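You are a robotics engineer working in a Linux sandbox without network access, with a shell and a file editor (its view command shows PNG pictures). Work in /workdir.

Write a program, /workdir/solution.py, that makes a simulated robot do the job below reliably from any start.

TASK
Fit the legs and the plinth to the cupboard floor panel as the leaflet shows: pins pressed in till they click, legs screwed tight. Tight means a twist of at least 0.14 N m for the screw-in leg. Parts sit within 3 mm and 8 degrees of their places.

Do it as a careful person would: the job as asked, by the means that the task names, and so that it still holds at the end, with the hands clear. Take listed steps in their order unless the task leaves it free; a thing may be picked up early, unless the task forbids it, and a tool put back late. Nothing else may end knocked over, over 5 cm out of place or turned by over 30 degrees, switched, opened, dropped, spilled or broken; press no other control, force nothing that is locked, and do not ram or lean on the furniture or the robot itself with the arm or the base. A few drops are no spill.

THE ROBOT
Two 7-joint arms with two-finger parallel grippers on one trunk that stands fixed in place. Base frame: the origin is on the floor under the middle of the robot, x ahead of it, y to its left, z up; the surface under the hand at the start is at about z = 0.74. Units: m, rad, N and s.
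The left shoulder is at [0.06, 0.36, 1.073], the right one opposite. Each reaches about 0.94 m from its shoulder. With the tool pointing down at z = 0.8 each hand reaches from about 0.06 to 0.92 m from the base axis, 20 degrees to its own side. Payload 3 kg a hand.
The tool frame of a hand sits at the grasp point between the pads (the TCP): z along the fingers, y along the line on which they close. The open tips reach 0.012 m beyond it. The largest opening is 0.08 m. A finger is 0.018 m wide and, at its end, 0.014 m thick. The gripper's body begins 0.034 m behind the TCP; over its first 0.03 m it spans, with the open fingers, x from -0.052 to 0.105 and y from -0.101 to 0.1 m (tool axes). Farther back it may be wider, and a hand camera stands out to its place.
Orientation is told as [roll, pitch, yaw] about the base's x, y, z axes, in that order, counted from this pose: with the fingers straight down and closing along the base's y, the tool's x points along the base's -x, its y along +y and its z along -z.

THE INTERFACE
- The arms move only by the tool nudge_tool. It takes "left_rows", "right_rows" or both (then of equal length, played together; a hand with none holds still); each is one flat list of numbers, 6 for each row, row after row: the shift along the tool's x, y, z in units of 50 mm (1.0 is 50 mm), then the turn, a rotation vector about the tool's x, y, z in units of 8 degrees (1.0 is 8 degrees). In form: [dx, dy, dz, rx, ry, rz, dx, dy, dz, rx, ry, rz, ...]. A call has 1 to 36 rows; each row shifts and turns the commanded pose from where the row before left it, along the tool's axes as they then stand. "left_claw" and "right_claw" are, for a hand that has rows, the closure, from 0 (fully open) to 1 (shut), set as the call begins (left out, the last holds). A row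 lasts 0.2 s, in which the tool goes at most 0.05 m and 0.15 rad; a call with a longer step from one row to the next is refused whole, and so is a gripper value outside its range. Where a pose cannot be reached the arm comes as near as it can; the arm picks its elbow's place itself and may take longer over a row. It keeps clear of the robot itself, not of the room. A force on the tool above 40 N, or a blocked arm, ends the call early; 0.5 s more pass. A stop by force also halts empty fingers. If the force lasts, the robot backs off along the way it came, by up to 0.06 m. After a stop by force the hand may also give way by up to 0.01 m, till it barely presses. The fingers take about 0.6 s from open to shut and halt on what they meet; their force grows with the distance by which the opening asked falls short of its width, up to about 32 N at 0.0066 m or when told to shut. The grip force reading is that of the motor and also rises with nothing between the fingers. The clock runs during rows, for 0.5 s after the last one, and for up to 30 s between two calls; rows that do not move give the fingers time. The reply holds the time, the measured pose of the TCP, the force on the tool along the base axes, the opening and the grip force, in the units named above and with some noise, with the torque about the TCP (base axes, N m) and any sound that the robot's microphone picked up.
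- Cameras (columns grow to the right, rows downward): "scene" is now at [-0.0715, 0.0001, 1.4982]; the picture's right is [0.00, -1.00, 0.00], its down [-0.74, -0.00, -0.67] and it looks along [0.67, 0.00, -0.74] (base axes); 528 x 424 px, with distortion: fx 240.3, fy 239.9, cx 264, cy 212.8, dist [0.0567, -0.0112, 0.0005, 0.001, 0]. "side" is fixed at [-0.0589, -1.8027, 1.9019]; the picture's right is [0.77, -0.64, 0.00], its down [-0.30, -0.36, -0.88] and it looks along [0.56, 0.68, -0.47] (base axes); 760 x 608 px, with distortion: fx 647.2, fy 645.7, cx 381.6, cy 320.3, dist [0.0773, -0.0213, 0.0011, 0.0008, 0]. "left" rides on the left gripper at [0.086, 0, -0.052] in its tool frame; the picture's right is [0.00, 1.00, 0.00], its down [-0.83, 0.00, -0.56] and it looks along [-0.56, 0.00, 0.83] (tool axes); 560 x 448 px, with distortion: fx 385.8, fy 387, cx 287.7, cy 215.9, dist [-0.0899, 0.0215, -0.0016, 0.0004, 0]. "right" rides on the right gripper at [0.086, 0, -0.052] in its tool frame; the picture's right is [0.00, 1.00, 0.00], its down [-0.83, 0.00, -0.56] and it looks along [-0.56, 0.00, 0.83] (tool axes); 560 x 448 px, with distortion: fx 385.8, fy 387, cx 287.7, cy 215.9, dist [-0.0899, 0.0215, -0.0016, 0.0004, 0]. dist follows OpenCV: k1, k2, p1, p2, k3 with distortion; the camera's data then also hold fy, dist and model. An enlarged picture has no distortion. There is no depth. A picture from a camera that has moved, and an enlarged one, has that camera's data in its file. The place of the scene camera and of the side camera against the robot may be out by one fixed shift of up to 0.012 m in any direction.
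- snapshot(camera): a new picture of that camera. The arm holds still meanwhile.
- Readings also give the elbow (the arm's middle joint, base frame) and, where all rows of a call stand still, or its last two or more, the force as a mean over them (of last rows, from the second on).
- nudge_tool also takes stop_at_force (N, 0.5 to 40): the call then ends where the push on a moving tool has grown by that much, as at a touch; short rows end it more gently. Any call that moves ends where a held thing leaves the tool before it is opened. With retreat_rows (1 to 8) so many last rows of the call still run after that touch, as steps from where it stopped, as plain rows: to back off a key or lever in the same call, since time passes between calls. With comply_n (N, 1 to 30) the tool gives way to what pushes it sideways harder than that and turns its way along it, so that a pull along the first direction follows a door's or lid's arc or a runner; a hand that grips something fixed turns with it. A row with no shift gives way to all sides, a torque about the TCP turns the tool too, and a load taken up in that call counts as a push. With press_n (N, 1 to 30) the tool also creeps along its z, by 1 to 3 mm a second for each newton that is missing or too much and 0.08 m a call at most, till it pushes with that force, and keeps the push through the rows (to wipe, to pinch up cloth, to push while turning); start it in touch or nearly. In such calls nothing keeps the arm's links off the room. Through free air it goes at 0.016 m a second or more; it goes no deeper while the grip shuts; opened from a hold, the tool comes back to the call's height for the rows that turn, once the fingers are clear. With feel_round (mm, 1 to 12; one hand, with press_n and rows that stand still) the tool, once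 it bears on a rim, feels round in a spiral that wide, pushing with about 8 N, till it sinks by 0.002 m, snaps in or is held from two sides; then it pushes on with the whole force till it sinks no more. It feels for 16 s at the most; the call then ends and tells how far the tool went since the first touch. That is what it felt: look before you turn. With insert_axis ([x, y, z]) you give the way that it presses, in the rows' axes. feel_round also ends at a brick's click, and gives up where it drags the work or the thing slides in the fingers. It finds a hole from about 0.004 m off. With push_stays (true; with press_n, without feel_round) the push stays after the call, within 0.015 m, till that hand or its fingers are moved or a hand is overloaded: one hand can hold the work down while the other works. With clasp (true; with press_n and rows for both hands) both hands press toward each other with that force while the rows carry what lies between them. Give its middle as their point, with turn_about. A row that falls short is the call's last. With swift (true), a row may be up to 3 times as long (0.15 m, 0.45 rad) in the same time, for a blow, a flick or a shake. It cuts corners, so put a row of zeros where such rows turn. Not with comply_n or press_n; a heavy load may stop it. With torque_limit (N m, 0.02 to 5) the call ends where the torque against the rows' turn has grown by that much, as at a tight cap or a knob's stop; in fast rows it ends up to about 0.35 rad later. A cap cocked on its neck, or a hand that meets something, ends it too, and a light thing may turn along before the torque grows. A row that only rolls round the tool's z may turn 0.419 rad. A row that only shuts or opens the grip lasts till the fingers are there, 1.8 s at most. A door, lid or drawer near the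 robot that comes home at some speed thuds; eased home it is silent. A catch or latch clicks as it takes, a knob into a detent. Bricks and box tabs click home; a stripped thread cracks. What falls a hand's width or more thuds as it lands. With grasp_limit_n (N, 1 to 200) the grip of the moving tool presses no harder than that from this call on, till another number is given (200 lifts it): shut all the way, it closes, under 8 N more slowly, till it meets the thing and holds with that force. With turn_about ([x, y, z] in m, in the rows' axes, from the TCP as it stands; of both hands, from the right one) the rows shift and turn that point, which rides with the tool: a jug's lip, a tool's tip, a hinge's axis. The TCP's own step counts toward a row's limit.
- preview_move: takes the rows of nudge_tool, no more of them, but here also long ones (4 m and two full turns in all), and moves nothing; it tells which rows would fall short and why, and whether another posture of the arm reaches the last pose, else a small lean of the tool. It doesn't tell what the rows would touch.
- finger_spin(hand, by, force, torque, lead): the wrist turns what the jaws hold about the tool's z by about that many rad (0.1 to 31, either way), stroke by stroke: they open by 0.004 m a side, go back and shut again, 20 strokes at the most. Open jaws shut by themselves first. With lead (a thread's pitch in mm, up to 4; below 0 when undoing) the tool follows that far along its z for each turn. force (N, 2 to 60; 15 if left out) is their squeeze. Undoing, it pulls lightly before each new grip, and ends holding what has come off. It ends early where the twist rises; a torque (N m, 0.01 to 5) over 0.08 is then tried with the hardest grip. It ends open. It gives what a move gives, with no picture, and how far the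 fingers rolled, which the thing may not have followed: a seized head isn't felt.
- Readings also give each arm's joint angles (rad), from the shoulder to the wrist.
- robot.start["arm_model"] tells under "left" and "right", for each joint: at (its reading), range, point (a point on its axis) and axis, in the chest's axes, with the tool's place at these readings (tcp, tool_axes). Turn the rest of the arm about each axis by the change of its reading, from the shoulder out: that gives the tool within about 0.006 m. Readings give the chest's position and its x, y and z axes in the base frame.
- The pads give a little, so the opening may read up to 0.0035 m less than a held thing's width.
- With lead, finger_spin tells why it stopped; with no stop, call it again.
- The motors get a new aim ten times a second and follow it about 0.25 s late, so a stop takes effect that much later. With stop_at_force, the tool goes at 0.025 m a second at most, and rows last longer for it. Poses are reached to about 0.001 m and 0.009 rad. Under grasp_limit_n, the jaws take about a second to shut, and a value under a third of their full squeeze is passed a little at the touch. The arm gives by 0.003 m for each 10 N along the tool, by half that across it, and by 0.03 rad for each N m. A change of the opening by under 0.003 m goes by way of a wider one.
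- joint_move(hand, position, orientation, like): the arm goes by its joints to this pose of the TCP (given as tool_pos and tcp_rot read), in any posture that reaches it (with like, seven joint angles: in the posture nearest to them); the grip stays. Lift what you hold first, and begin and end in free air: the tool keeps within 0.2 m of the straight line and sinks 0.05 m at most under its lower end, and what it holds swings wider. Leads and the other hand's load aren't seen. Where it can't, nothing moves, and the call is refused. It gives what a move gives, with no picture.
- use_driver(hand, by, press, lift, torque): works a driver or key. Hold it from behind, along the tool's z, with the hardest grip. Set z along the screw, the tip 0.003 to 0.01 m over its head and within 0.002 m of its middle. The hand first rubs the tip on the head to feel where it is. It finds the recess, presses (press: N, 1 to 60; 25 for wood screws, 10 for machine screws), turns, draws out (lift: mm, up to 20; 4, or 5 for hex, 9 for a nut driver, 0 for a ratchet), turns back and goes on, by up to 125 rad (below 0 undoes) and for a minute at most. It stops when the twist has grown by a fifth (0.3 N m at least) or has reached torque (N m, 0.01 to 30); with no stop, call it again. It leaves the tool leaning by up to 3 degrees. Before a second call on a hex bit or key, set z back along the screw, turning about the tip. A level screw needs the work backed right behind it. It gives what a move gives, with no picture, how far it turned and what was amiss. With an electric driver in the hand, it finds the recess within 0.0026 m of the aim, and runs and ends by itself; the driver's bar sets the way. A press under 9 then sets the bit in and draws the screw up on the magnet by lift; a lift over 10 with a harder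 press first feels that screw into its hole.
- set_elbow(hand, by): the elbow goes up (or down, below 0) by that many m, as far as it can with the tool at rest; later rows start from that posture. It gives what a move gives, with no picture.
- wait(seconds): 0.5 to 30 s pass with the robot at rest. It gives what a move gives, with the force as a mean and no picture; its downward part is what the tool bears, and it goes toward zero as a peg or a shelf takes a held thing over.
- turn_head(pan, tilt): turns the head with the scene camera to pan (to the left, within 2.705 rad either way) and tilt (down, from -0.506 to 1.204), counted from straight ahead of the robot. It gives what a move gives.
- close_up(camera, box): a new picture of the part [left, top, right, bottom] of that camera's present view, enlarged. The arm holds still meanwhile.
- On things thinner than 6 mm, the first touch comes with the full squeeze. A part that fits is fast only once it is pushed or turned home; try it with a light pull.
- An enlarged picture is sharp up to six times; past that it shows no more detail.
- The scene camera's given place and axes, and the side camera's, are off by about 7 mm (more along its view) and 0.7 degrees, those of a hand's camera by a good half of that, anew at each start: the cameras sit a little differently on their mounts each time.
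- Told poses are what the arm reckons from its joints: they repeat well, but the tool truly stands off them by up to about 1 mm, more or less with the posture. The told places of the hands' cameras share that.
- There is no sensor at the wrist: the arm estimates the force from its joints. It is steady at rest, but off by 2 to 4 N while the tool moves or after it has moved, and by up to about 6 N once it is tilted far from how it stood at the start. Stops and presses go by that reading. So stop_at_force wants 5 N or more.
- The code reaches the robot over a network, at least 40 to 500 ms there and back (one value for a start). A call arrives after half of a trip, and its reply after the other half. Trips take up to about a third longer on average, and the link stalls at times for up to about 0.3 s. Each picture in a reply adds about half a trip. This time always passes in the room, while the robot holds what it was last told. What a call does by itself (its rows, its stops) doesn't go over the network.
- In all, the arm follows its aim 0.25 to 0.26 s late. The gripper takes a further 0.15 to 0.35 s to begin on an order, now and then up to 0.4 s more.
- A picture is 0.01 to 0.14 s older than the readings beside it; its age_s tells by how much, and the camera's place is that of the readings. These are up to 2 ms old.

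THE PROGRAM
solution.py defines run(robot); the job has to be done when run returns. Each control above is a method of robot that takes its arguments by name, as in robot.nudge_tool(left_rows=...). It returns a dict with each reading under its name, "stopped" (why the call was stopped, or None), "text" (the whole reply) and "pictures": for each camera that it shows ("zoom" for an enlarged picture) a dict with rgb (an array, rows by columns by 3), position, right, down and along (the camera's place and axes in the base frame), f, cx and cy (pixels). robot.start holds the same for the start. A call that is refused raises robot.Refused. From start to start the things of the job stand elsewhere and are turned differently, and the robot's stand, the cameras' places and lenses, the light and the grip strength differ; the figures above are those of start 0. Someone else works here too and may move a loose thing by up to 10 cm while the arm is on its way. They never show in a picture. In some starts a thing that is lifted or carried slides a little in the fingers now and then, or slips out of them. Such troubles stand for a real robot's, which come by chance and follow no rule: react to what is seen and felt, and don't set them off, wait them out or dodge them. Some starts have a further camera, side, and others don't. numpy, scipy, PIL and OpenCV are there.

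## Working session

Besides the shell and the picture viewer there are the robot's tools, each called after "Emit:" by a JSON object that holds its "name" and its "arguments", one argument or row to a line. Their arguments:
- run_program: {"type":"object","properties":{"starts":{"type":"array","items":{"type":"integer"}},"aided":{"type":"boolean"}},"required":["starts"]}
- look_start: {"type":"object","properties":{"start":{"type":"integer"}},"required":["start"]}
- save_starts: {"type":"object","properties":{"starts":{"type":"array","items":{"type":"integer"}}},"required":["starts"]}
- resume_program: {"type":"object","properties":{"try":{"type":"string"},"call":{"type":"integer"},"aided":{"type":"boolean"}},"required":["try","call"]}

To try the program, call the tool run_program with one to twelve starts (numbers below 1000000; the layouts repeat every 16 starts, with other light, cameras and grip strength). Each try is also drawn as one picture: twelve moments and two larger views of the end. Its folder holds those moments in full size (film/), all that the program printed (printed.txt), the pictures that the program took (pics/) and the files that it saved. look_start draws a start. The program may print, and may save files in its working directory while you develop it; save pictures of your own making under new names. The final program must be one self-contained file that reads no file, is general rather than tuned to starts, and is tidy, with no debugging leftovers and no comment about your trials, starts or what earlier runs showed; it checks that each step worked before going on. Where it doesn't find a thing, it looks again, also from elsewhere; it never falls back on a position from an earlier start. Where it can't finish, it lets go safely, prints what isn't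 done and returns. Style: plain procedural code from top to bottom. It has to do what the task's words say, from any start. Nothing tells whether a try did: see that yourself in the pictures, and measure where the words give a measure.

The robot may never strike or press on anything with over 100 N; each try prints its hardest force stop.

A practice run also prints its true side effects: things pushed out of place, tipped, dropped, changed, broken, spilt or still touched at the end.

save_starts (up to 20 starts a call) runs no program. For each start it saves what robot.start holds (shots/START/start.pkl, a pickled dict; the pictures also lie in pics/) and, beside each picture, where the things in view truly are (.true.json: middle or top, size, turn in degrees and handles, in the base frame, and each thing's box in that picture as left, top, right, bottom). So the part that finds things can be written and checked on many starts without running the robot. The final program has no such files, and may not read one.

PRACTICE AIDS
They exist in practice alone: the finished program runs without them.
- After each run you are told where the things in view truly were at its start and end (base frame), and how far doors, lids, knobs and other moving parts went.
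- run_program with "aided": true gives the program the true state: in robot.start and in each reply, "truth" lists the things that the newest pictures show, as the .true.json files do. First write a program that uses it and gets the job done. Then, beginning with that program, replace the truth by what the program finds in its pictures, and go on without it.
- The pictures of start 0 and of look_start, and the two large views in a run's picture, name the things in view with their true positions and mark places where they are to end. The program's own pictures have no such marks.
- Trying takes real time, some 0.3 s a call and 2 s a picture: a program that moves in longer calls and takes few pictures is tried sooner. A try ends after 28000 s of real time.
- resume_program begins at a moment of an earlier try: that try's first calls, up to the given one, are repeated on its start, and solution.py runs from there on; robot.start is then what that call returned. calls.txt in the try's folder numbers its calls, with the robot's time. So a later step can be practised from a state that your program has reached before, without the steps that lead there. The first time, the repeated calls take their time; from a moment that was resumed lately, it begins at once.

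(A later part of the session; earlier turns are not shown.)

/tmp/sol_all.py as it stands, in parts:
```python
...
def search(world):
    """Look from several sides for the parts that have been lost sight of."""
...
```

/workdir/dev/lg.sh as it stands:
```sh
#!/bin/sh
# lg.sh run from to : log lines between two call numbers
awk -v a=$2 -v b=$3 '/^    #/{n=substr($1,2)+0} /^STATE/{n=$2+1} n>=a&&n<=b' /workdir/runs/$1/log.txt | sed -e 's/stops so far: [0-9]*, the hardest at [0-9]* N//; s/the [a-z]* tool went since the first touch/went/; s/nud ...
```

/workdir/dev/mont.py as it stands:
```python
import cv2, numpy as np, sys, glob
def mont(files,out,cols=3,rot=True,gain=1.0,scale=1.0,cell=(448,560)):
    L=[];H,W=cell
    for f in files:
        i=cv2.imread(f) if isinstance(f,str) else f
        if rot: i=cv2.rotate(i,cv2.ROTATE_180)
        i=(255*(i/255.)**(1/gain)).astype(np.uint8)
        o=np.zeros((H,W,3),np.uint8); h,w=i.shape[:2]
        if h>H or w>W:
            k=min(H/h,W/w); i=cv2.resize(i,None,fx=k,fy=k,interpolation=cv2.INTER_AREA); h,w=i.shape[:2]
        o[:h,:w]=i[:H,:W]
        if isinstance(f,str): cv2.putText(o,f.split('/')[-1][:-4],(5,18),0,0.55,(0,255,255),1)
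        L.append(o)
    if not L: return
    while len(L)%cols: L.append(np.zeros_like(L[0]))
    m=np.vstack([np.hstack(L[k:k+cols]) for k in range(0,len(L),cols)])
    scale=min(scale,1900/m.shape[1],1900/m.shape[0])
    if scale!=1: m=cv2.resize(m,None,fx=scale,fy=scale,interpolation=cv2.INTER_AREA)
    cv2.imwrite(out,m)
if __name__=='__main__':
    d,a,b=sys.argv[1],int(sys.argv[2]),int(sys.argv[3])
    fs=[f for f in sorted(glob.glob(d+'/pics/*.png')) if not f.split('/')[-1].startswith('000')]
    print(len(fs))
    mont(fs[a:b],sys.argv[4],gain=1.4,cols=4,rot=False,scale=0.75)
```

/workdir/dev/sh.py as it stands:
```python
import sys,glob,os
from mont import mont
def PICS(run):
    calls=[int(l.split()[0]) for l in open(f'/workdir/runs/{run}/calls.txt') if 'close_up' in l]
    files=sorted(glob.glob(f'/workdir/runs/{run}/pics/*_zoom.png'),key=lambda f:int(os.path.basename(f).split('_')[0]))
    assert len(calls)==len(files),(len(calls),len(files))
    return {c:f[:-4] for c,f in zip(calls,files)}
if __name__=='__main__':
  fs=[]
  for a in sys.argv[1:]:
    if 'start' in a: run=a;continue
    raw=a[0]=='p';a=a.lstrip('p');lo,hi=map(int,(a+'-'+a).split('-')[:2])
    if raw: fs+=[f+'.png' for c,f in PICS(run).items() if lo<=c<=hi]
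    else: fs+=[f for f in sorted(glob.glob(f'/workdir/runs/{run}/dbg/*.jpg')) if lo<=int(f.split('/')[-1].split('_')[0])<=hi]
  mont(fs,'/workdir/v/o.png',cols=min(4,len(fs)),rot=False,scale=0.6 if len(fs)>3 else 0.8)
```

```bash
cd /workdir; dev/lg.sh 020_start19 146 216 170
```

```text
#146 358s r rows=4 (63.2,-104.7,132.1 t0.3 y-150.0) F [-1.5 -1.5 0.4] o45.2 
 refit socket grade 0.86 (61.4,-105.2,1.1 t0.4 y-179.9) moved [ 0. -0.2 1.1 -0.2 0.4 0.1]
SEATED True socket [ 0.1 0.2 1.1 0.2 -0.4 0.1]
STATE 147
ROUTE pin (91.6,-176.0,-1.8 t0.8 y4.4) right c2.5 tool (91.6,-176.0,14.2 t0.0 y-110.0) mis0 w13 -> (24.5,-105.0,4.3 t0.0 y-70.0) real 563 cpu 91
#148 367s r rows=10 claw=0.74 (91.1,-176.0,129.0 t0.2 y-110.2) F [-0.6 -0.1 1. ] o21.3 
 refit pin grade 0.96 (91.2,-175.9,-1.8 t0.1 y0.0) moved [-0.4 0. 0. 0. -0.1 0. ]
#150 372s r rows=6 saf=12 (91.0,-175.9,58.5 t0.2 y-110.2) F [-0.7 -0.9 1.2] o21.3 
 refit pin grade 0.96 (91.3,-175.8,-1.8 t0.2 y-1.0) moved [ 0.1 0.1 -0. 0.1 -0.1 -1. ]
#152 373s r rows=2 (91.0,-175.9,58.6 t0.1 y-111.2) F [-1.2 -1.6 0.1] o21.3 
#153 375s r rows=2 (91.1,-176.0,59.5 t0.1 y-111.2) F [ 0.1 -1.4 0.6] o21.3 
#154 377s r rows=4 saf=9 (90.9,-176.0,21.8 t0.1 y-111.2) F [-1.7 -2.7 0.6] o21.3 
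#155 378s r rows=2 saf=9 (90.9,-176.3,14.3 t0.1 y-111.1) F [-0.9 -1. 1.5] o21.3 
#156 380s r rows=1 claw=1.0 (90.8,-176.4,14.2 t0.1 y-110.5) F [-2.4 -0.3 2.6] o12.3 
#157 382s r rows=5 saf=16 (90.9,-175.6,46.2 t0.1 y-110.5) F [-0.9 -1.3 1.8] o12.3 
#158 383s r rows=4 (91.0,-176.3,76.1 t0.1 y-110.7) F [-2.5 -1.1 1.5] o12.3 
 refit pin grade 0.93 (90.5,-175.4,60.1 t0.6 y-1.1) moved [ 0.1 0.2 0.2 -0. -0.3 -0. ]
 refit pin grade 0.93 (90.5,-175.4,60.1 t0.8 y-0.9) moved [ 0.2 0.2 0.2 -0. -0.4 -0.2]
 grip [-0.6 0.2 16.2] axis [ 0.5 -0. -100. ]
#160 388s r rows=17 (23.5,-104.9,48.0 t0.3 y-179.2) F [-1.5 -0.8 1.7] o12.3 
 refit pin grade 0.86 (24.0,-105.3,32.3 t0.1 y-69.7) moved [ 0.3 -0.1 -0.2 -0. -0.1 -0. ]
 refit pin grade 0.86 (23.6,-105.3,32.6 t0.6 y-69.7) moved [ 0.8 -0.1 -0.5 -0.1 -0.6 -0. ]
 grip [-0.4 0.1 15.9] axis [ 0.7 -0.1 -100. ]
 refit socket grade 0.81 (61.3,-105.0,0.7 t0.5 y179.9) moved [ 0.1 -0.2 -0.3 -0. -0.1 -0.2]
SEATED True socket [ 0.2 -0. 0.7 0.1 -0.4 -0.1]
 lineup mouth (24.3,-104.9,4.3 t0.0 y-70.1) seat (24.3,-105.0,4.3 t0.0 y-70.1)
#163 391s r rows=2 (23.8,-105.2,41.6 t0.3 y-179.6) F [-0.7 -1.9 1.1] o12.3 
#164 393s r rows=9 saf=7 (23.9,-104.6,29.4 t0.5 y-179.7) F [ 0.9 0.3 -3.7] o12.3 STOP row 7
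#165 401s r rows=3 press_n=14 feel_round=2.5 (24.9,-103.3,25.0 t1.1 y-180.0) F [-2. -3. 0.5] o12.7 went: [0.0007, 0.0012, -0.002] | stopped in row 3 (right hand): it sank
 held at (25.1,-103.4,9.1 t1.0 y-70.4)
#166 402s r rows=3 press_n=26 (26.8,-103.4,23.4 t1.1 y180.0) F [-7.5 -7.4 23.1] o12.7 
 held at (27.2,-103.6,7.5 t1.2 y-70.5)
#167 403s r rows=1 (26.3,-103.6,23.5 t1.3 y180.0) F [ 0.1 -2. 3. ] o12.7 
 refit pin grade 0.78 (27.3,-104.4,8.1 t1.2 y-70.6) moved [-0.4 -0.2 -0.6 0. 0.2 0. ]
 refit pin grade 0.83 (25.4,-104.3,9.2 t5.1 y-70.7) moved [ 0.1 -0.1 -1.7 0. 5.3 0. ]
 grip [-0.7 -0. 15.3] axis [ 0.4 -0.1 -100. ]
#169 405s r rows=3 saf=20 (25.7,-102.9,42.4 t1.2 y179.9) F [-0.3 -0.8 1.1] o12.7 
INSERT None
#170 408s r rows=8 (24.3,-105.1,34.5 t0.5 y-179.6) F [-0.8 -1.5 0.3] o12.7 
#171 410s r rows=8 (23.8,-105.1,48.1 t0.3 y-179.6) F [-1.2 -1.9 1.9] o12.7 
 refit pin grade 0.85 (23.5,-105.0,33.3 t0.4 y-70.1) moved [ 0.4 0.1 -0.5 0. 0.5 -0. ]
 refit pin grade 0.85 (23.0,-105.0,33.6 t0.2 y-70.0) moved [ 1. 0.2 -0.9 0.1 0.2 -0.1]
 grip [-0.1 0.1 14.8] axis [ -0.5 -0. -100. ]
 refit socket grade 0.81 (60.5,-104.8,0.4 t0.5 y180.0) moved [ 0.8 -0.1 -0.3 -0.1 -0.1 0.1]
SEATED True socket [ 1. -0.2 0.4 0.1 -0.5 -0. ]
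 lineup mouth (23.5,-104.8,4.3 t0.0 y-70.0) seat (23.5,-104.8,4.3 t0.0 y-70.0)
#174 413s r rows=2 (23.5,-104.7,40.3 t0.6 y-179.6) F [-0.8 -0.8 0.6] o12.7 
#175 415s r rows=9 saf=7 (24.2,-104.5,25.6 t0.6 y-179.6) F [ 1.5 -0.7 -1.1] o12.7 STOP row 9
#176 423s r rows=3 press_n=14 feel_round=2.5 (26.3,-104.1,23.8 t0.3 y-179.5) F [-2.5 -0.4 1.7] o12.7 went: [0.0022, 0.0005, -0.0017] | stopped in row 3 (right hand): it s
 held at (26.4,-104.1,9.0 t0.4 y-69.9)
#177 424s r rows=3 press_n=26 (27.6,-104.0,22.4 t0.5 y-179.6) F [-9. -5.5 23.6] o12.7 
 held at (27.7,-104.0,7.6 t0.3 y-70.0)
#178 425s r rows=1 (27.3,-104.1,22.4 t0.5 y-179.6) F [-1. -3.6 2. ] o12.7 
 refit pin grade 0.76 (27.9,-104.6,8.3 t0.4 y-70.1) moved [-0.5 -0. -0.7 -0. 0. 0. ]
 refit pin grade 0.76 (24.8,-104.5,10.1 t7.6 y-70.2) moved [ 0.7 0. -2.3 0.1 7.5 -0. ]
 grip [-0.6 0. 14.2] axis [ -0.6 -0. -100. ]
#180 427s r rows=3 saf=20 (27.1,-103.5,42.1 t0.3 y-179.5) F [-1.7 0.2 1.3] o12.7 
INSERT None
#181 430s r rows=8 (24.1,-104.7,34.4 t0.4 y-179.6) F [-0.4 -1.2 0.3] o12.7 
#182 432s r rows=8 (23.8,-105.4,46.7 t0.6 y-179.6) F [-1. -0.2 0.9] o12.7 
 refit pin grade 0.86 (23.1,-105.5,33.6 t2.3 y-70.1) moved [ 0.9 0. -1. 0. 2.5 -0. ]
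 refit pin grade 0.88 (22.8,-105.5,33.9 t3.3 y-70.0) moved [ 1. 0.1 -1.3 0. 3.4 -0.1]
 grip [ 1. 0.1 13.2] axis [ -4.9 0. -99.9]
 refit socket grade 0.80 (61.2,-104.7,0.5 t0.7 y179.5) moved [-0.7 -0.2 0.1 -0. -0.1 -0.4]
SEATED True socket [ 0.3 -0.3 0.5 0.1 -0.6 -0.5]
 lineup mouth (24.2,-104.3,4.3 t0.0 y-70.5) seat (24.2,-104.7,4.3 t0.0 y-70.5)
#185 435s r rows=2 (24.3,-104.2,38.3 t2.9 y-180.0) F [-0.3 -1.9 1.3] o12.7 
#186 437s r rows=9 saf=7 (25.1,-104.4,26.7 t2.9 y-180.0) F [-0.7 -0.5 -2.6] o12.7 STOP row 8
#187 449s r rows=3 press_n=14 feel_round=2.5 (24.7,-105.0,21.6 t3.2 y179.2) F [-3.1 -0.4 1.2] o12.7 went: [-0.0003, -0.0005, -0.0026] | stopped in row 3 (right hand): it 
 held at (24.5,-104.8,8.4 t0.7 y-71.2)
#188 451s r rows=3 press_n=26 (25.3,-104.6,17.9 t3.1 y179.2) F [-10.1 -1.4 20.7] o12.7 heard: snap
 held at (25.0,-104.4,4.7 t0.6 y-71.2)
#189 452s r rows=1 (25.2,-104.7,17.9 t3.1 y179.2) F [-1.1 0.6 3.3] o12.7 
INSERT clicked
#190 454s r rows=2 claw=0.75 (25.1,-105.0,17.1 t3.1 y179.4) F [-0.2 -0.7 1. ] o21.5 
#191 455s r rows=6 (24.0,-105.7,29.9 t3.2 y179.3) F [-0.8 -1. 0.9] o19.5 stopped in row 3 (right hand): the held thing left the tool; the commanded pose is now the measur
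SETBACK the right hand was stopped on its way: stopped in row 3 (right hand): the held thing left the tool; the commanded pose is now the measured one
#192 456s r wait seconds=0.5 (23.6,-105.3,28.5 t3.1 y179.3) F [-1.8 0.5 -0.2] o19.5 
#193 458s r wait seconds=0.5 (23.6,-105.3,28.5 t3.1 y179.3) F [-1.9 0. -0.6] o19.5 
#194 459s r rows=5 (21.0,-105.7,73.7 t3.1 y179.3) F [ 0.7 0.1 -0.3] o19.5 
STATE 194
ROUTE pin (-125.8,-300.4,3.2 t1.3 y-5.5) right c2.5 tool (-125.8,-300.4,22.7 t0.0 y130.0) mis0 w13 -> (-24.5,-105.0,4.3 t0.0 y-140.0) real 641 cpu 98
#195 467s r rows=11 claw=0.74 (-125.9,-300.0,137.6 t0.2 y130.3) F [ 0.3 -1.2 -0.1] o20.5 
 refit pin grade 0.92 (-125.4,-300.4,3.2 t0.0 y0.0) moved [ 0.4 -0. -0. 0. 0. 0. ]
#197 472s r rows=6 saf=12 (-125.7,-300.5,67.9 t0.2 y129.8) F [-0.9 -2. 1.4] o20.5 
 refit pin grade 0.89 (-125.2,-300.4,3.1 t0.1 y0.2) moved [ 0.2 0. -0.1 0.1 0. 0.2]
#199 473s r rows=2 (-124.6,-300.3,67.8 t0.2 y130.3) F [-2. -1.4 0.4] o20.5 
#200 474s r rows=2 (-124.6,-300.3,67.8 t0.2 y130.3) F [-2. -1.6 0.2] o20.5 
#201 476s r rows=2 (-125.0,-300.3,67.4 t0.2 y130.3) F [-0.8 -0.9 1.2] o20.5 
#202 478s r rows=4 saf=9 (-125.8,-300.8,30.7 t0.2 y130.0) F [-1.9 -0.7 0.1] o20.5 
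#203 479s r rows=2 saf=9 (-125.8,-300.7,21.8 t0.2 y130.0) F [-1.6 -1.5 2.5] o20.5 
#204 480s r rows=1 claw=1.0 (-125.7,-300.7,22.1 t0.2 y130.0) F [-1.5 -0.3 3.2] o12.5 
#205 482s r rows=5 saf=16 (-125.1,-300.8,54.1 t0.2 y130.0) F [-1.2 -1.4 1.1] o12.5 
#206 484s r rows=4 (-125.8,-301.4,84.0 t0.2 y130.0) F [-0.6 -0.5 0.5] o12.5 
 refit pin grade 0.85 (-125.9,-302.1,64.8 t0.5 y0.1) moved [ 0.1 -0. 0.2 0.2 -0.2 -0. ]
 refit pin grade 0.84 (-126.0,-301.9,64.9 t0.9 y0.2) moved [ 0.3 0.1 0.1 0.5 -0.5 -0.1]
 grip [ 0. -0.1 19.2] axis [ 0. 0.4 -100. ]
#208 492s r rows=34 (-23.6,-105.2,50.3 t0.4 y-10.6) F [-2.3 -1.3 0.5] o12.5 
 refit pin grade 0.87 (-24.4,-105.7,31.7 t0.4 y-140.4) moved [ 0.4 0.1 -0.2 0.1 -0.1 -0. ]
 refit pin grade 0.86 (-24.0,-105.8,32.0 t0.5 y-140.4) moved [ 0.8 0.2 -0.5 0.2 -0.2 0. ]
 grip [ 0.3 -0.1 18.9] axis [ 0.2 0.7 -100. ]
 refit socket grade 0.78 (-60.7,-105.0,1.4 t0.1 y1.1) moved [-0.2 0.2 0. 0.1 0. 0.1]
SEATED True socket [ 0.8 0. 1.4 0.1 -0. 1.1]
 lineup mouth (-23.7,-104.3,4.3 t0.0 y-138.9) seat (-23.7,-105.0,4.3 t0.0 y-138.9)
#211 495s r rows=2 (-23.9,-104.3,45.0 t0.3 y-8.7) F [-0.7 -1.7 0.5] o12.5 
#212 496s r rows=2 (-23.9,-104.1,44.1 t0.3 y-8.7) F [-0.9 -0.2 1.1] o12.5 
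#213 498s r rows=9 saf=7 (-23.8,-104.9,29.3 t0.4 y-9.2) F [ 0.2 -1.6 -0.4] o12.5 STOP row 8
#214 510s r rows=3 press_n=14 feel_round=2.5 (-23.7,-105.2,27.5 t0.4 y-9.5) F [-1.6 -0.9 0. ] o12.5 went: [-0.0003, -0.0004, -0.0016] | stopped in row 3 (right hand): it 
 held at (-23.3,-105.1,8.5 t0.6 y-139.3)
#215 512s r rows=3 press_n=26 (-23.4,-104.5,23.6 t0.5 y-9.5) F [-8.4 -4.2 21. ] o12.5 heard: snap
 held at (-22.9,-104.4,4.7 t0.7 y-139.3)
#216 513s r rows=1 (-23.6,-104.6,23.6 t0.5 y-9.4) F [-1.9 0.8 1.3] o12.5 
INSERT clicked
```

```bash
cd /workdir; dev/lg.sh 020_start23 310 446 175 | grep -v "wait\|claw=0.0"
```

```text
#311 613s l rows=4 (-60.8,104.4,127.8 t0.3 y178.9) F [-2.7 -0.5 -1.1] o54.2 
 refit clip grade 0.79 (-61.5,105.4,5.3 t0.1 y-0.5) moved [ 0. 0.5 0.9 0.1 0.1 -0.5]
SEATED True clip [ 0. 0.4 0.9 0.1 0.1 -0.5]
STATE 312
ROUTE clip (113.5,245.9,-17.2 t0.3 y34.5) left c4.1 tool (113.5,245.9,-3.1 t0.0 y-5.5) mis0 w47 PARK -> (125.8,229.9,-17.2 t0.0 y-60.0) real 755 cpu 99
#313 622s l rows=28 claw=0.32 (112.7,246.4,111.4 t0.3 y-5.0) F [-1.1 -1.9 -1.7] o54.2 
 refit clip grade 0.97 (113.6,245.4,-17.6 t0.1 y34.6) moved [ 0.1 -0.5 -0.4 0. -0.1 0.1]
#315 626s l rows=6 saf=12 (113.3,245.9,41.0 t0.2 y-5.4) F [-1.5 -1. 0.4] o54.2 
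 refit clip grade 0.94 (113.5,245.0,-17.8 t0.1 y34.6) moved [-0.1 -0.4 -0.2 0.1 0. 0. ]
#317 627s l rows=2 (113.3,245.9,41.0 t0.2 y-5.4) F [-1.4 -0.9 0.3] o54.2 
#318 628s l rows=2 (113.6,244.5,41.2 t0.4 y-5.3) F [-1.3 0. -0.2] o54.2 
#319 630s l rows=4 saf=9 (114.0,244.5,4.5 t0.4 y-5.4) F [-2.3 -1.9 -1.3] o54.2 
#320 631s l rows=2 saf=9 (113.9,244.9,-3.6 t0.4 y-5.4) F [-2.6 -1.2 -0.1] o54.2 
#321 632s l rows=1 claw=1.0 (113.9,244.9,-3.6 t0.4 y-5.4) F [-2.5 -1.1 -0.1] o46.3 
#322 634s l rows=4 saf=16 (113.7,244.8,28.2 t0.4 y-5.4) F [-0.3 -0.4 -2.1] o46.3 
#323 636s l rows=4 (113.4,244.1,58.5 t0.4 y-5.4) F [-1. 0.7 -1.4] o46.3 
 refit clip grade 0.89 (113.4,244.4,45.0 t0.4 y34.6) moved [-0.1 0.7 -0.5 -0. 0.4 0. ]
 refit clip grade 0.90 (113.6,244.3,45.1 t0.5 y34.5) moved [ 0.1 0.7 -0.6 -0.1 0.5 0.1]
 grip [-0.4 0.7 13.8] axis [ -0.2 -0.1 -100. ]
#325 644s l rows=36 (126.5,229.7,113.3 t0.3 y-108.2) F [-2.6 0.6 -0.6] o46.3 
#326 646s l rows=7 (126.5,229.5,12.6 t0.2 y-100.3) F [-1.2 -2.1 -0.3] o46.3 
 refit clip grade 0.87 (126.6,230.0,-1.3 t0.2 y-60.4) moved [ 0.2 0. 0. -0.1 -0. 0.1]
 refit clip grade 0.87 (126.5,229.9,-1.2 t0.1 y-60.5) moved [ 0.2 0. -0. -0.1 0. 0.3]
 grip [-0.3 0.8 13.8] axis [ -0.2 -0.2 -100. ]
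#328 647s l rows=2 (126.8,229.2,5.0 t0.2 y-99.7) F [-2. -1.2 -0.3] o46.3 
#329 649s l rows=4 saf=5 (127.5,229.3,-4.0 t0.2 y-99.7) F [-2.2 -0.3 0. ] o46.3 STOP row 4
#330 650s l rows=2 claw=0.32 (127.5,229.2,-4.0 t0.2 y-99.7) F [-2.4 -0.2 -0.2] o54.2 
#331 652s l rows=6 (126.4,229.2,40.6 t0.2 y-99.7) F [ 0.1 -2.2 -0.4] o54.2 
 refit clip grade 0.96 (127.3,230.0,-17.7 t0.1 y-59.5) moved [ 1.4 0.1 -0.5 -0.1 -0. 0.5]
STATE 332
ROUTE clip (127.3,230.0,-17.7 t0.1 y-59.5) left c2.0 tool (127.3,230.0,-3.6 t0.0 y-19.5) mis0 w47 -> (-61.5,-105.0,4.4 t0.0 y0.0) real 789 cpu 99
#333 660s l rows=36 claw=0.32 (127.1,229.1,110.2 t0.2 y-3.9) F [-1. -1. -0.4] o54.2 
#334 662s l rows=5 claw=0.32 (126.7,228.9,111.9 t0.3 y-19.8) F [-0.7 -0.6 -1.9] o54.2 
 refit clip grade 0.94 (127.8,230.4,-17.9 t0.1 y-59.5) moved [ 0.5 0.4 -0.2 -0. 0. -0.1]
#336 666s l rows=6 saf=12 (127.6,230.1,41.5 t0.3 y-19.8) F [-2.2 -1.1 0.3] o54.2 
 refit clip grade 0.96 (127.8,230.1,-17.9 t0.2 y-59.4) moved [-0. -0.3 -0.1 -0.1 0. 0.1]
#338 667s l rows=2 (127.6,230.2,41.5 t0.3 y-19.2) F [-1.7 -0.8 0.2] o54.2 
#339 669s l rows=4 saf=9 (127.7,229.6,4.0 t0.3 y-19.2) F [-0.9 -2. -1.1] o54.2 
#340 670s l rows=2 saf=9 (127.9,230.3,-3.7 t0.3 y-19.2) F [-0.1 -1.9 -0.2] o54.2 
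#341 671s l rows=1 claw=1.0 (127.4,229.7,-4.4 t0.3 y-19.2) F [-0.5 -1.8 -0.4] o46.3 
#342 673s l rows=4 saf=16 (127.7,230.0,28.6 t0.3 y-19.2) F [-1.3 -0.3 -1.2] o46.3 
#343 675s l rows=4 (127.3,230.0,58.3 t0.3 y-19.2) F [-0.5 -1.8 -1.4] o46.3 
 refit clip grade 0.88 (127.6,229.9,45.4 t0.2 y-59.5) moved [-0.4 0.9 -0.7 0.1 0.3 0. ]
 refit clip grade 0.88 (127.7,229.9,45.5 t0.2 y-59.5) moved [-0.3 0.9 -0.7 0.1 0.4 0. ]
 grip [-0.1 0.9 12.9] axis [ -0.4 0.1 -100. ]
#345 678s l rows=15 (-36.5,-59.2,107.2 t0.3 y31.8) F [-2.5 -1.1 -2.4] o46.3 left hand out of reach, approached as far as the arm can: row 11 (row 11: joint 1 at its end (1 is 
#346 679s l rows=6 (-36.3,-58.7,107.0 t0.3 y32.3) F [-2.6 -1.1 -2.5] o46.3 left hand out of reach, approached as far as the arm can: row 2 (row 2: joint 1 at its end (1 is at 
#347 680s l rows=6 (-36.3,-58.7,107.0 t0.3 y32.8) F [-3.2 -0.7 -2.2] o46.3 left hand out of reach, approached as far as the arm can: row 2 (row 2: joint 1 at its end (1 is at 
SETBACK the left hand doesn't reach its aim
#350 687s l rows=19 (-40.4,30.6,28.9 t0.5 y129.8) F [-1.8 -1.9 0.7] o46.3 
 refit clip grade 0.82 (-40.0,31.5,16.1 t0.5 y89.8) moved [ 0.1 -0. 0.1 0.1 0.1 -0.2]
 refit clip grade 0.83 (-40.1,31.7,16.2 t0.5 y89.8) moved [ 0.3 0. -0. 0.2 0.1 -0.2]
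 grip [ 0.1 0.8 12.9] axis [ -0.5 0.3 -100. ]
#352 688s l rows=2 (-40.2,31.0,21.4 t0.4 y130.3) F [-3.4 -2.1 0.7] o46.3 
#353 689s l rows=2 (-40.2,31.0,21.4 t0.4 y129.8) F [-3.2 -2.3 0.7] o46.3 
#354 690s l rows=2 (-40.1,31.0,21.4 t0.4 y129.8) F [-3.3 -2.3 0.7] o46.3 
#355 691s l rows=2 (-40.9,31.1,21.6 t0.4 y129.8) F [-3.4 -2.3 0. ] o46.3 
#356 693s l rows=4 saf=5 (-41.0,31.3,13.4 t0.4 y130.3) F [-2.1 -1.6 0.5] o46.3 STOP row 4
#357 694s l rows=2 claw=0.32 (-40.9,31.4,13.4 t0.4 y130.3) F [-2.2 -1.6 0.2] o54.2 
#358 696s l rows=6 (-41.4,30.8,57.9 t0.4 y130.3) F [-1.6 -0.6 -2.1] o54.2 
 refit clip grade 0.71 (-40.6,32.0,0.1 t0.3 y90.2) moved [-0.5 0.3 -0.8 0.3 0.1 0.2]
STATE 359
ROUTE clip (-40.6,32.0,0.1 t0.3 y90.2) right c1.8 tool (-40.6,32.0,14.2 t0.0 y130.2) mis0 w47 -> (-61.5,-105.0,4.4 t0.0 y0.0) real 831 cpu 101
#360 700s l rows=17 (-242.5,440.3,289.7 t0.4 y-180.0) F [-1.8 -1.7 -1.5] o54.2 
#361 705s r rows=16 claw=0.32 (-41.4,31.9,128.4 t0.3 y130.3) F [0. 1.3 0.8] o54.2 
 refit clip grade 0.63 (-40.1,31.5,0.2 t0.0 y90.0) moved [ 0.5 -0.5 0.1 -0. 0. -0.2]
#363 709s r rows=6 saf=12 (-39.8,31.7,58.9 t0.1 y129.9) F [1. 1.6 1.3] o54.2 
 refit clip grade 0.64 (-39.9,31.8,0.6 t0.2 y90.1) moved [0.2 0.2 0.4 0.2 0. 0.2]
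#365 710s r rows=2 (-39.9,31.7,59.9 t0.1 y129.9) F [0.4 1.7 1.4] o54.2 
#366 712s r rows=4 saf=9 (-39.8,31.8,22.5 t0.3 y129.9) F [0.3 1.3 1.5] o54.2 
#367 713s r rows=2 saf=9 (-39.3,31.6,14.2 t0.3 y129.9) F [-0.2 0.3 0.9] o54.2 
#368 715s r rows=1 claw=1.0 (-39.2,31.6,14.3 t0.4 y130.2) F [-0.3 0.3 -0.3] o46.3 
#369 716s r rows=5 saf=16 (-40.5,31.8,46.2 t0.4 y130.2) F [-0.9 1. 1. ] o46.3 
#370 718s r rows=4 (-39.6,31.3,76.8 t0.4 y130.2) F [-0.5 -0.1 0.7] o46.3 
 refit clip grade 0.66 (-40.1,32.1,63.7 t0.6 y90.2) moved [ 0.3 -0.3 -0.5 -0. 0.4 -0.1]
 refit clip grade 0.67 (-40.4,32.5,64.0 t0.9 y90.4) moved [ 0.8 -0.3 -0.9 -0.1 0.7 -0.3]
 refit clip grade 0.67 (-40.4,32.5,64.0 t0.9 y90.4) moved [ 0.7 -0.3 -6.8 -0. 0.7 -0.3]
 refit clip grade 0.67 (-40.5,32.6,64.1 t0.9 y90.4) moved [-4.2 -0.2 -0.8 -0. 0.7 -0.3]
 refit clip grade 0.67 (-40.4,32.5,64.0 t0.9 y90.4) moved [ 5.7 -0.3 -0.9 -0. 0.7 -0.2]
 refit clip grade 0.67 (-40.4,32.5,64.0 t0.9 y90.3) moved [ 0.8 -0.3 -0.9 -0.1 -14.3 -0.2]
 refit clip grade 0.67 (-40.4,32.5,64.0 t0.9 y90.4) moved [ 0.8 -0.3 -0.8 -0. 15.7 -0.3]
 grip [ 1. -0.3 13.1] axis [ -0.7 -0. -100. ]
#372 726s r rows=36 (-62.1,-105.4,100.0 t0.3 y39.8) F [-1. 0.4 -0.2] o46.3 
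#373 727s r rows=2 (-62.3,-106.2,74.9 t0.3 y40.3) F [-1.2 1.1 1.3] o46.3 
 refit clip grade 0.85 (-60.3,-106.3,62.1 t0.0 y-0.2) moved [ 0.3 -0. -0.2 0.1 -0. 0.5]
 refit clip grade 0.85 (-60.2,-106.2,62.1 t0.1 y-0.4) moved [ 0.4 -0. -0.2 0.2 -0. 0.7]
 grip [ 1.3 -0.3 13. ] axis [ -0.6 0.1 -100. ]
 refit socket grade 0.85 (-60.9,-105.3,0.9 t0.2 y-0.2) moved [ 0.9 -0.2 0.1 0.1 -0.3 -0.1]
SEATED True socket [ 0.6 -0.3 0.9 0.1 -0.1 -0.2]
 lineup mouth (-60.9,-105.3,4.4 t0.0 y-0.2) seat (-60.9,-105.3,4.4 t0.0 y-0.2)
#376 729s r rows=4 (-61.4,-106.2,50.7 t0.3 y40.2) F [-0.3 0.4 0.3] o46.3 
#377 732s r rows=12 saf=7 (-61.0,-106.1,19.6 t0.2 y40.2) F [-0.3 0.3 1.6] o46.3 STOP row 12
#378 734s r rows=3 press_n=8 (-60.8,-105.9,19.4 t0.3 y40.2) F [0.4 0.1 7.7] o46.3 
 held at (-60.0,-104.8,6.4 t0.4 y-0.3)
#379 734s r rows=1 (-61.1,-105.9,19.6 t0.2 y40.3) F [-0.9 0.6 3.2] o46.3 
INSERT in
#380 736s r rows=2 claw=0.32 (-61.0,-106.0,19.6 t0.2 y40.3) F [-0.6 0.5 1.9] o54.2 
#381 738s r rows=6 (-61.5,-106.3,64.2 t0.2 y40.3) F [ 0.2 -0.3 -0.2] o54.2 
#383 739s r rows=4 (-61.5,-105.6,124.4 t0.5 y40.3) F [0. 0.4 0. ] o54.2 
 refit clip grade 0.75 (-60.2,-106.3,6.2 t0.3 y-0.1) moved [ 1.3 -1.3 1.7 0.1 -0.2 -0.1]
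SEATED False clip [ 1.3 -1.3 1.8 0.1 -0.2 -0.1]
SETBACK a clip doesn't sit right
#387 743s r rows=5 (-60.9,-105.8,169.3 t0.5 y40.3) F [-0.3 -0.7 0.9] o54.2 
STATE 387
ROUTE clip (-60.2,-106.3,6.2 t0.3 y-0.1) right c2.6 tool (-60.2,-106.3,20.3 t0.0 y39.9) mis0 w47 -> (-61.5,-105.0,4.4 t0.0 y0.0) real 879 cpu 103
#388 745s r rows=4 claw=0.32 (-60.2,-106.5,135.1 t0.1 y39.8) F [-0.1 0.4 0.5] o54.2 
 refit clip grade 0.79 (-60.1,-106.0,6.4 t0.1 y-0.2) moved [ 0. 0.3 0.3 0. -0. -0. ]
#390 749s r rows=6 saf=12 (-60.2,-106.1,65.5 t0.1 y39.8) F [ 0.7 -0.8 0.7] o54.2 
 refit clip grade 0.75 (-59.8,-106.1,6.5 t0.2 y-0.2) moved [ 0.3 -0.1 -0. 0. -0.2 -0. ]
#392 750s r rows=2 (-60.2,-106.1,65.5 t0.1 y39.8) F [ 0.5 -0.5 0.7] o54.2 
#393 752s r rows=4 saf=9 (-60.1,-105.7,28.7 t0.4 y39.8) F [0. 0.6 1.3] o54.2 
#394 753s r rows=2 saf=9 (-59.7,-106.0,20.3 t0.4 y39.8) F [0.3 0.2 1.2] o54.2 
#395 755s r rows=1 claw=1.0 (-60.0,-105.6,20.4 t0.4 y39.8) F [0.5 0.1 1.1] o46.3 
#396 757s r rows=5 saf=16 (-60.4,-105.8,52.6 t0.4 y39.8) F [-0.4 0.9 0.6] o46.3 
#397 758s r rows=4 (-59.8,-105.8,83.3 t0.4 y39.8) F [0.2 0.6 1.5] o46.3 
 refit clip grade 0.81 (-58.9,-106.2,69.5 t0.4 y0.2) moved [ 0.6 -0.2 -0.1 0.1 0.3 -0.4]
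 refit clip grade 0.81 (-58.6,-106.0,69.7 t0.6 y0.3) moved [ 0.8 -0.2 -0.3 0.2 0.5 -0.5]
 grip [ 0.4 -0.2 13.8] axis [ -0.5 0.2 -100. ]
#399 760s r rows=4 (-62.0,-105.9,75.9 t0.3 y39.8) F [-0.9 0.7 0.8] o46.3 
 refit clip grade 0.83 (-60.7,-106.0,62.1 t0.3 y0.3) moved [ 0.2 -0. -0.1 0. 0.1 -0.1]
 refit clip grade 0.83 (-60.6,-106.0,62.2 t0.3 y0.3) moved [ 0.3 -0. -0.2 0.1 0.2 -0.1]
 grip [ 0.6 -0.2 13.7] axis [ -0.7 0.3 -100. ]
 refit socket grade 0.86 (-60.3,-105.6,1.0 t0.4 y0.7) moved [ 0.6 -0.3 0. 0.1 -0.2 0.9]
SEATED True socket [ 1.2 -0.6 1. 0.2 -0.3 0.7]
 lineup mouth (-60.3,-105.6,4.4 t0.0 y0.7) seat (-60.3,-105.6,4.4 t0.0 y0.7)
#402 762s r rows=4 (-60.8,-105.7,51.3 t0.5 y40.3) F [-0.4 0.1 0.3] o46.3 
#403 765s r rows=12 saf=7 (-60.2,-105.8,20.4 t0.5 y40.3) F [-0.9 -0.9 0.7] o46.3 STOP row 12
#404 766s r rows=3 press_n=8 (-60.0,-105.6,20.3 t0.3 y40.3) F [-2.1 0. 7.1] o46.3 
 held at (-59.7,-105.1,6.6 t0.2 y0.9)
#405 767s r rows=1 (-60.1,-105.7,20.3 t0.3 y40.2) F [-1.7 -0.9 3.3] o46.3 
INSERT in
#406 768s r rows=2 claw=0.32 (-60.5,-106.5,19.4 t0.3 y40.2) F [-0.5 -0.7 0.8] o54.2 
#407 770s r rows=6 (-60.8,-106.0,64.6 t0.3 y40.2) F [-0.5 -0.4 0.2] o54.2 
#409 772s r rows=4 (-60.7,-105.8,124.4 t0.3 y40.2) F [ 0.1 -0.6 0.6] o54.2 
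 refit clip grade 0.56 (-65.2,-108.7,2.8 t0.5 y1.3) moved [-3.7 -4. -1.7 -0.1 -0.5 1.3]
SEATED False clip [-3.7 -3.7 -1.6 -0.1 -0.5 1.3]
SETBACK a clip doesn't sit right
#413 776s r rows=5 (-60.3,-105.5,169.9 t0.3 y40.2) F [-0.1 0.7 0.1] o54.2 
STATE 413
ROUTE clip (-65.2,-108.7,2.8 t0.5 y1.3) right c3.2 tool (-65.2,-108.7,19.4 t0.0 y41.3) mis0 w47 -> (-61.5,-105.0,4.4 t0.0 y0.0) real 911 cpu 105
#414 777s r rows=4 claw=0.32 (-65.1,-108.7,135.1 t0.3 y41.3) F [-0.4 0.6 1.3] o54.2 
 refit clip grade 0.60 (-66.5,-108.8,2.7 t0.0 y-0.8) moved [-1.3 0.3 -0.1 0. 0. -2.1]
#416 781s r rows=6 saf=12 (-66.0,-108.4,63.8 t0.1 y39.4) F [-0.8 0.6 0.8] o54.2 
 refit clip grade 0.54 (-66.1,-108.9,0.8 t0.2 y1.5) moved [ 0.4 -0.5 -1.9 -0.1 -0.2 2.3]
FORGET clip (-66.5,-108.8,2.7 t0.0 y-0.8)
SETBACK a clip isn't where it was
#420 785s r rows=5 (-66.9,-108.7,108.6 t0.1 y39.2) F [-1.5 0.9 1.1] o54.2 
STOCK True cl(-61.2,-108.0,3.7 t8.2 y-4.9)0.66
STATE 427
ROUTE clip (-61.2,-108.0,3.7 t8.2 y-4.9) right c9.1 tool (-58.1,-108.3,22.4 t13.1 y-133.4) mis14 w47 -> (-61.5,-105.0,4.4 t0.0 y0.0) real 931 cpu 109
#428 808s r rows=12 claw=0.32 (-48.2,-106.3,136.2 t13.1 y-133.4) F [-0.8 1.2 0.5] o54.0 
 refit clip grade 0.55 (-61.1,-109.8,3.0 t9.2 y-8.2) moved [ 0.1 -1.3 -0.6 0.9 0.6 -3.3]
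#430 812s r rows=6 saf=12 (-47.2,-109.4,66.2 t13.6 y-136.7) F [-0.4 -0.1 0.7] o54.0 
 refit clip grade 0.59 (-62.0,-109.4,1.4 t11.7 y-8.3) moved [-0.5 0.2 -1. 1.4 3.2 -0.2]
#432 813s r rows=2 (-45.0,-111.0,63.3 t16.6 y-136.0) F [-0.5 1.3 0.7] o54.0 
#433 815s r rows=4 saf=9 (-55.6,-110.9,27.9 t16.7 y-136.1) F [-0.1 1.3 2.6] o54.1 
#434 817s r rows=2 saf=9 (-56.0,-109.9,26.1 t16.7 y-136.1) F [-0.9 -0.9 2.9] o54.0 STOP row 2
#435 818s r rows=3 (-45.1,-111.1,63.4 t16.6 y-136.1) F [-1. 1.3 0. ] o54.0 
SETBACK the right hand got no hold of a clip
FORGET clip (-62.0,-109.4,1.4 t11.7 y-8.3)
#438 822s r rows=5 (-31.8,-111.3,106.2 t16.6 y-136.1) F [-1.8 1.2 0.3] o54.0 
STOCK True cl(-60.1,-105.9,5.4 t0.4 y0.2)0.76
STATE 445
ROUTE clip (-60.1,-105.9,5.4 t0.4 y0.2) right c5.2 tool (-56.1,-101.1,22.9 t30.0 y-129.8) mis29 w47 -> (-61.5,-105.0,4.4 t0.0 y0.0) real 964 cpu 112
#446 849s r rows=12 claw=0.32 (-42.1,-83.7,131.8 t30.3 y-129.5) F [-1.4 1.1 0.7] o54.0 
 refit clip grade 0.80 (-60.1,-105.7,5.8 t0.1 y-0.4) moved [-0. 0.3 0.3 0. -0. -0.6]
```

```bash
cd /workdir; export OMP_NUM_THREADS=1 OPENBLAS_NUM_THREADS=1; python - <<'E'
import re,glob,numpy as np,collections
np.set_printoptions(precision=2,suppress=True)
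D=collections.defaultdict(list)
for f in glob.glob('runs/020*/log.txt'):
    L=open(f).read().split('\n')
    for i,l in enumerate(L):
        if l.startswith('SEATED'):
            k=l.split()[2];v=[float(x) for x in re.findall(r'-?\d+\.\d*',l)]
            g=re.search(r'grade (\S+)',L[i-1])
            if not L[i+1].startswith('  lineup'): D[k].append(v+[float(g.group(1)) if g else np.nan])
        if l.startswith('INSERT'):
            h=[x for x in L[i-6:i] if 'held at' in x];k=[x for x in L[:i] if x.startswith('ROUTE')][-1].split()[1]
            if h and 'None' not in l: D[k+' held z'].append([float(x) for x in re.findall(r'-?\d+\.\d*',h[-1])][2:3])
for k,v in D.items():
    v=np.array(v);print(k,len(v),'med',np.nanmedian(v,0),'min',np.nanmin(v,0),'max',np.nanmax(v,0))
E
cd dev; python sh.py 020_start23 p382-384 p408-410 410
```

```text
socket held z 31 med [0.7] min [-0.1] max [1.4]
socket 31 med [ 0.2   0.    1.    0.1  -0.3   0.    0.85] min [-1.   -0.8   0.3  -0.3  -0.5  -1.4   0.79] max [0.9  0.7  1.5  0.4  0.3  1.3  0.88]
pin held z 28 med [4.75] min [2.4] max [6.4]
clip held z 16 med [5.85] min [5.2] max [6.6]
clip 16 med [-0.05 -0.6   1.1  -0.1  -0.05  0.05  0.8 ] min [-3.7  -3.7  -1.6  -0.2  -0.5  -0.8   0.56] max [1.3  0.5  1.8  0.3  0.1  1.3  0.85]
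leg held z 28 med [46.8] min [45.5] max [47.4]
leg 28 med [-0.4   0.5   1.6   0.   -0.1   0.    0.54] min [-1.3  -0.9   0.6  -0.4  -0.3  -1.8   0.31] max [0.9  1.7  2.1  0.3  0.4  2.2  0.64]
plinth held z 7 med [-0.8] min [-1.3] max [-0.6]
plinth 7 med [ 0.5  -0.3  -0.2   0.   -0.1   0.    0.88] min [-0.9  -1.5  -0.3  -0.1  -0.2  -0.4   0.83] max [0.7  0.2  0.2  0.2  0.3  0.1  0.92]
```

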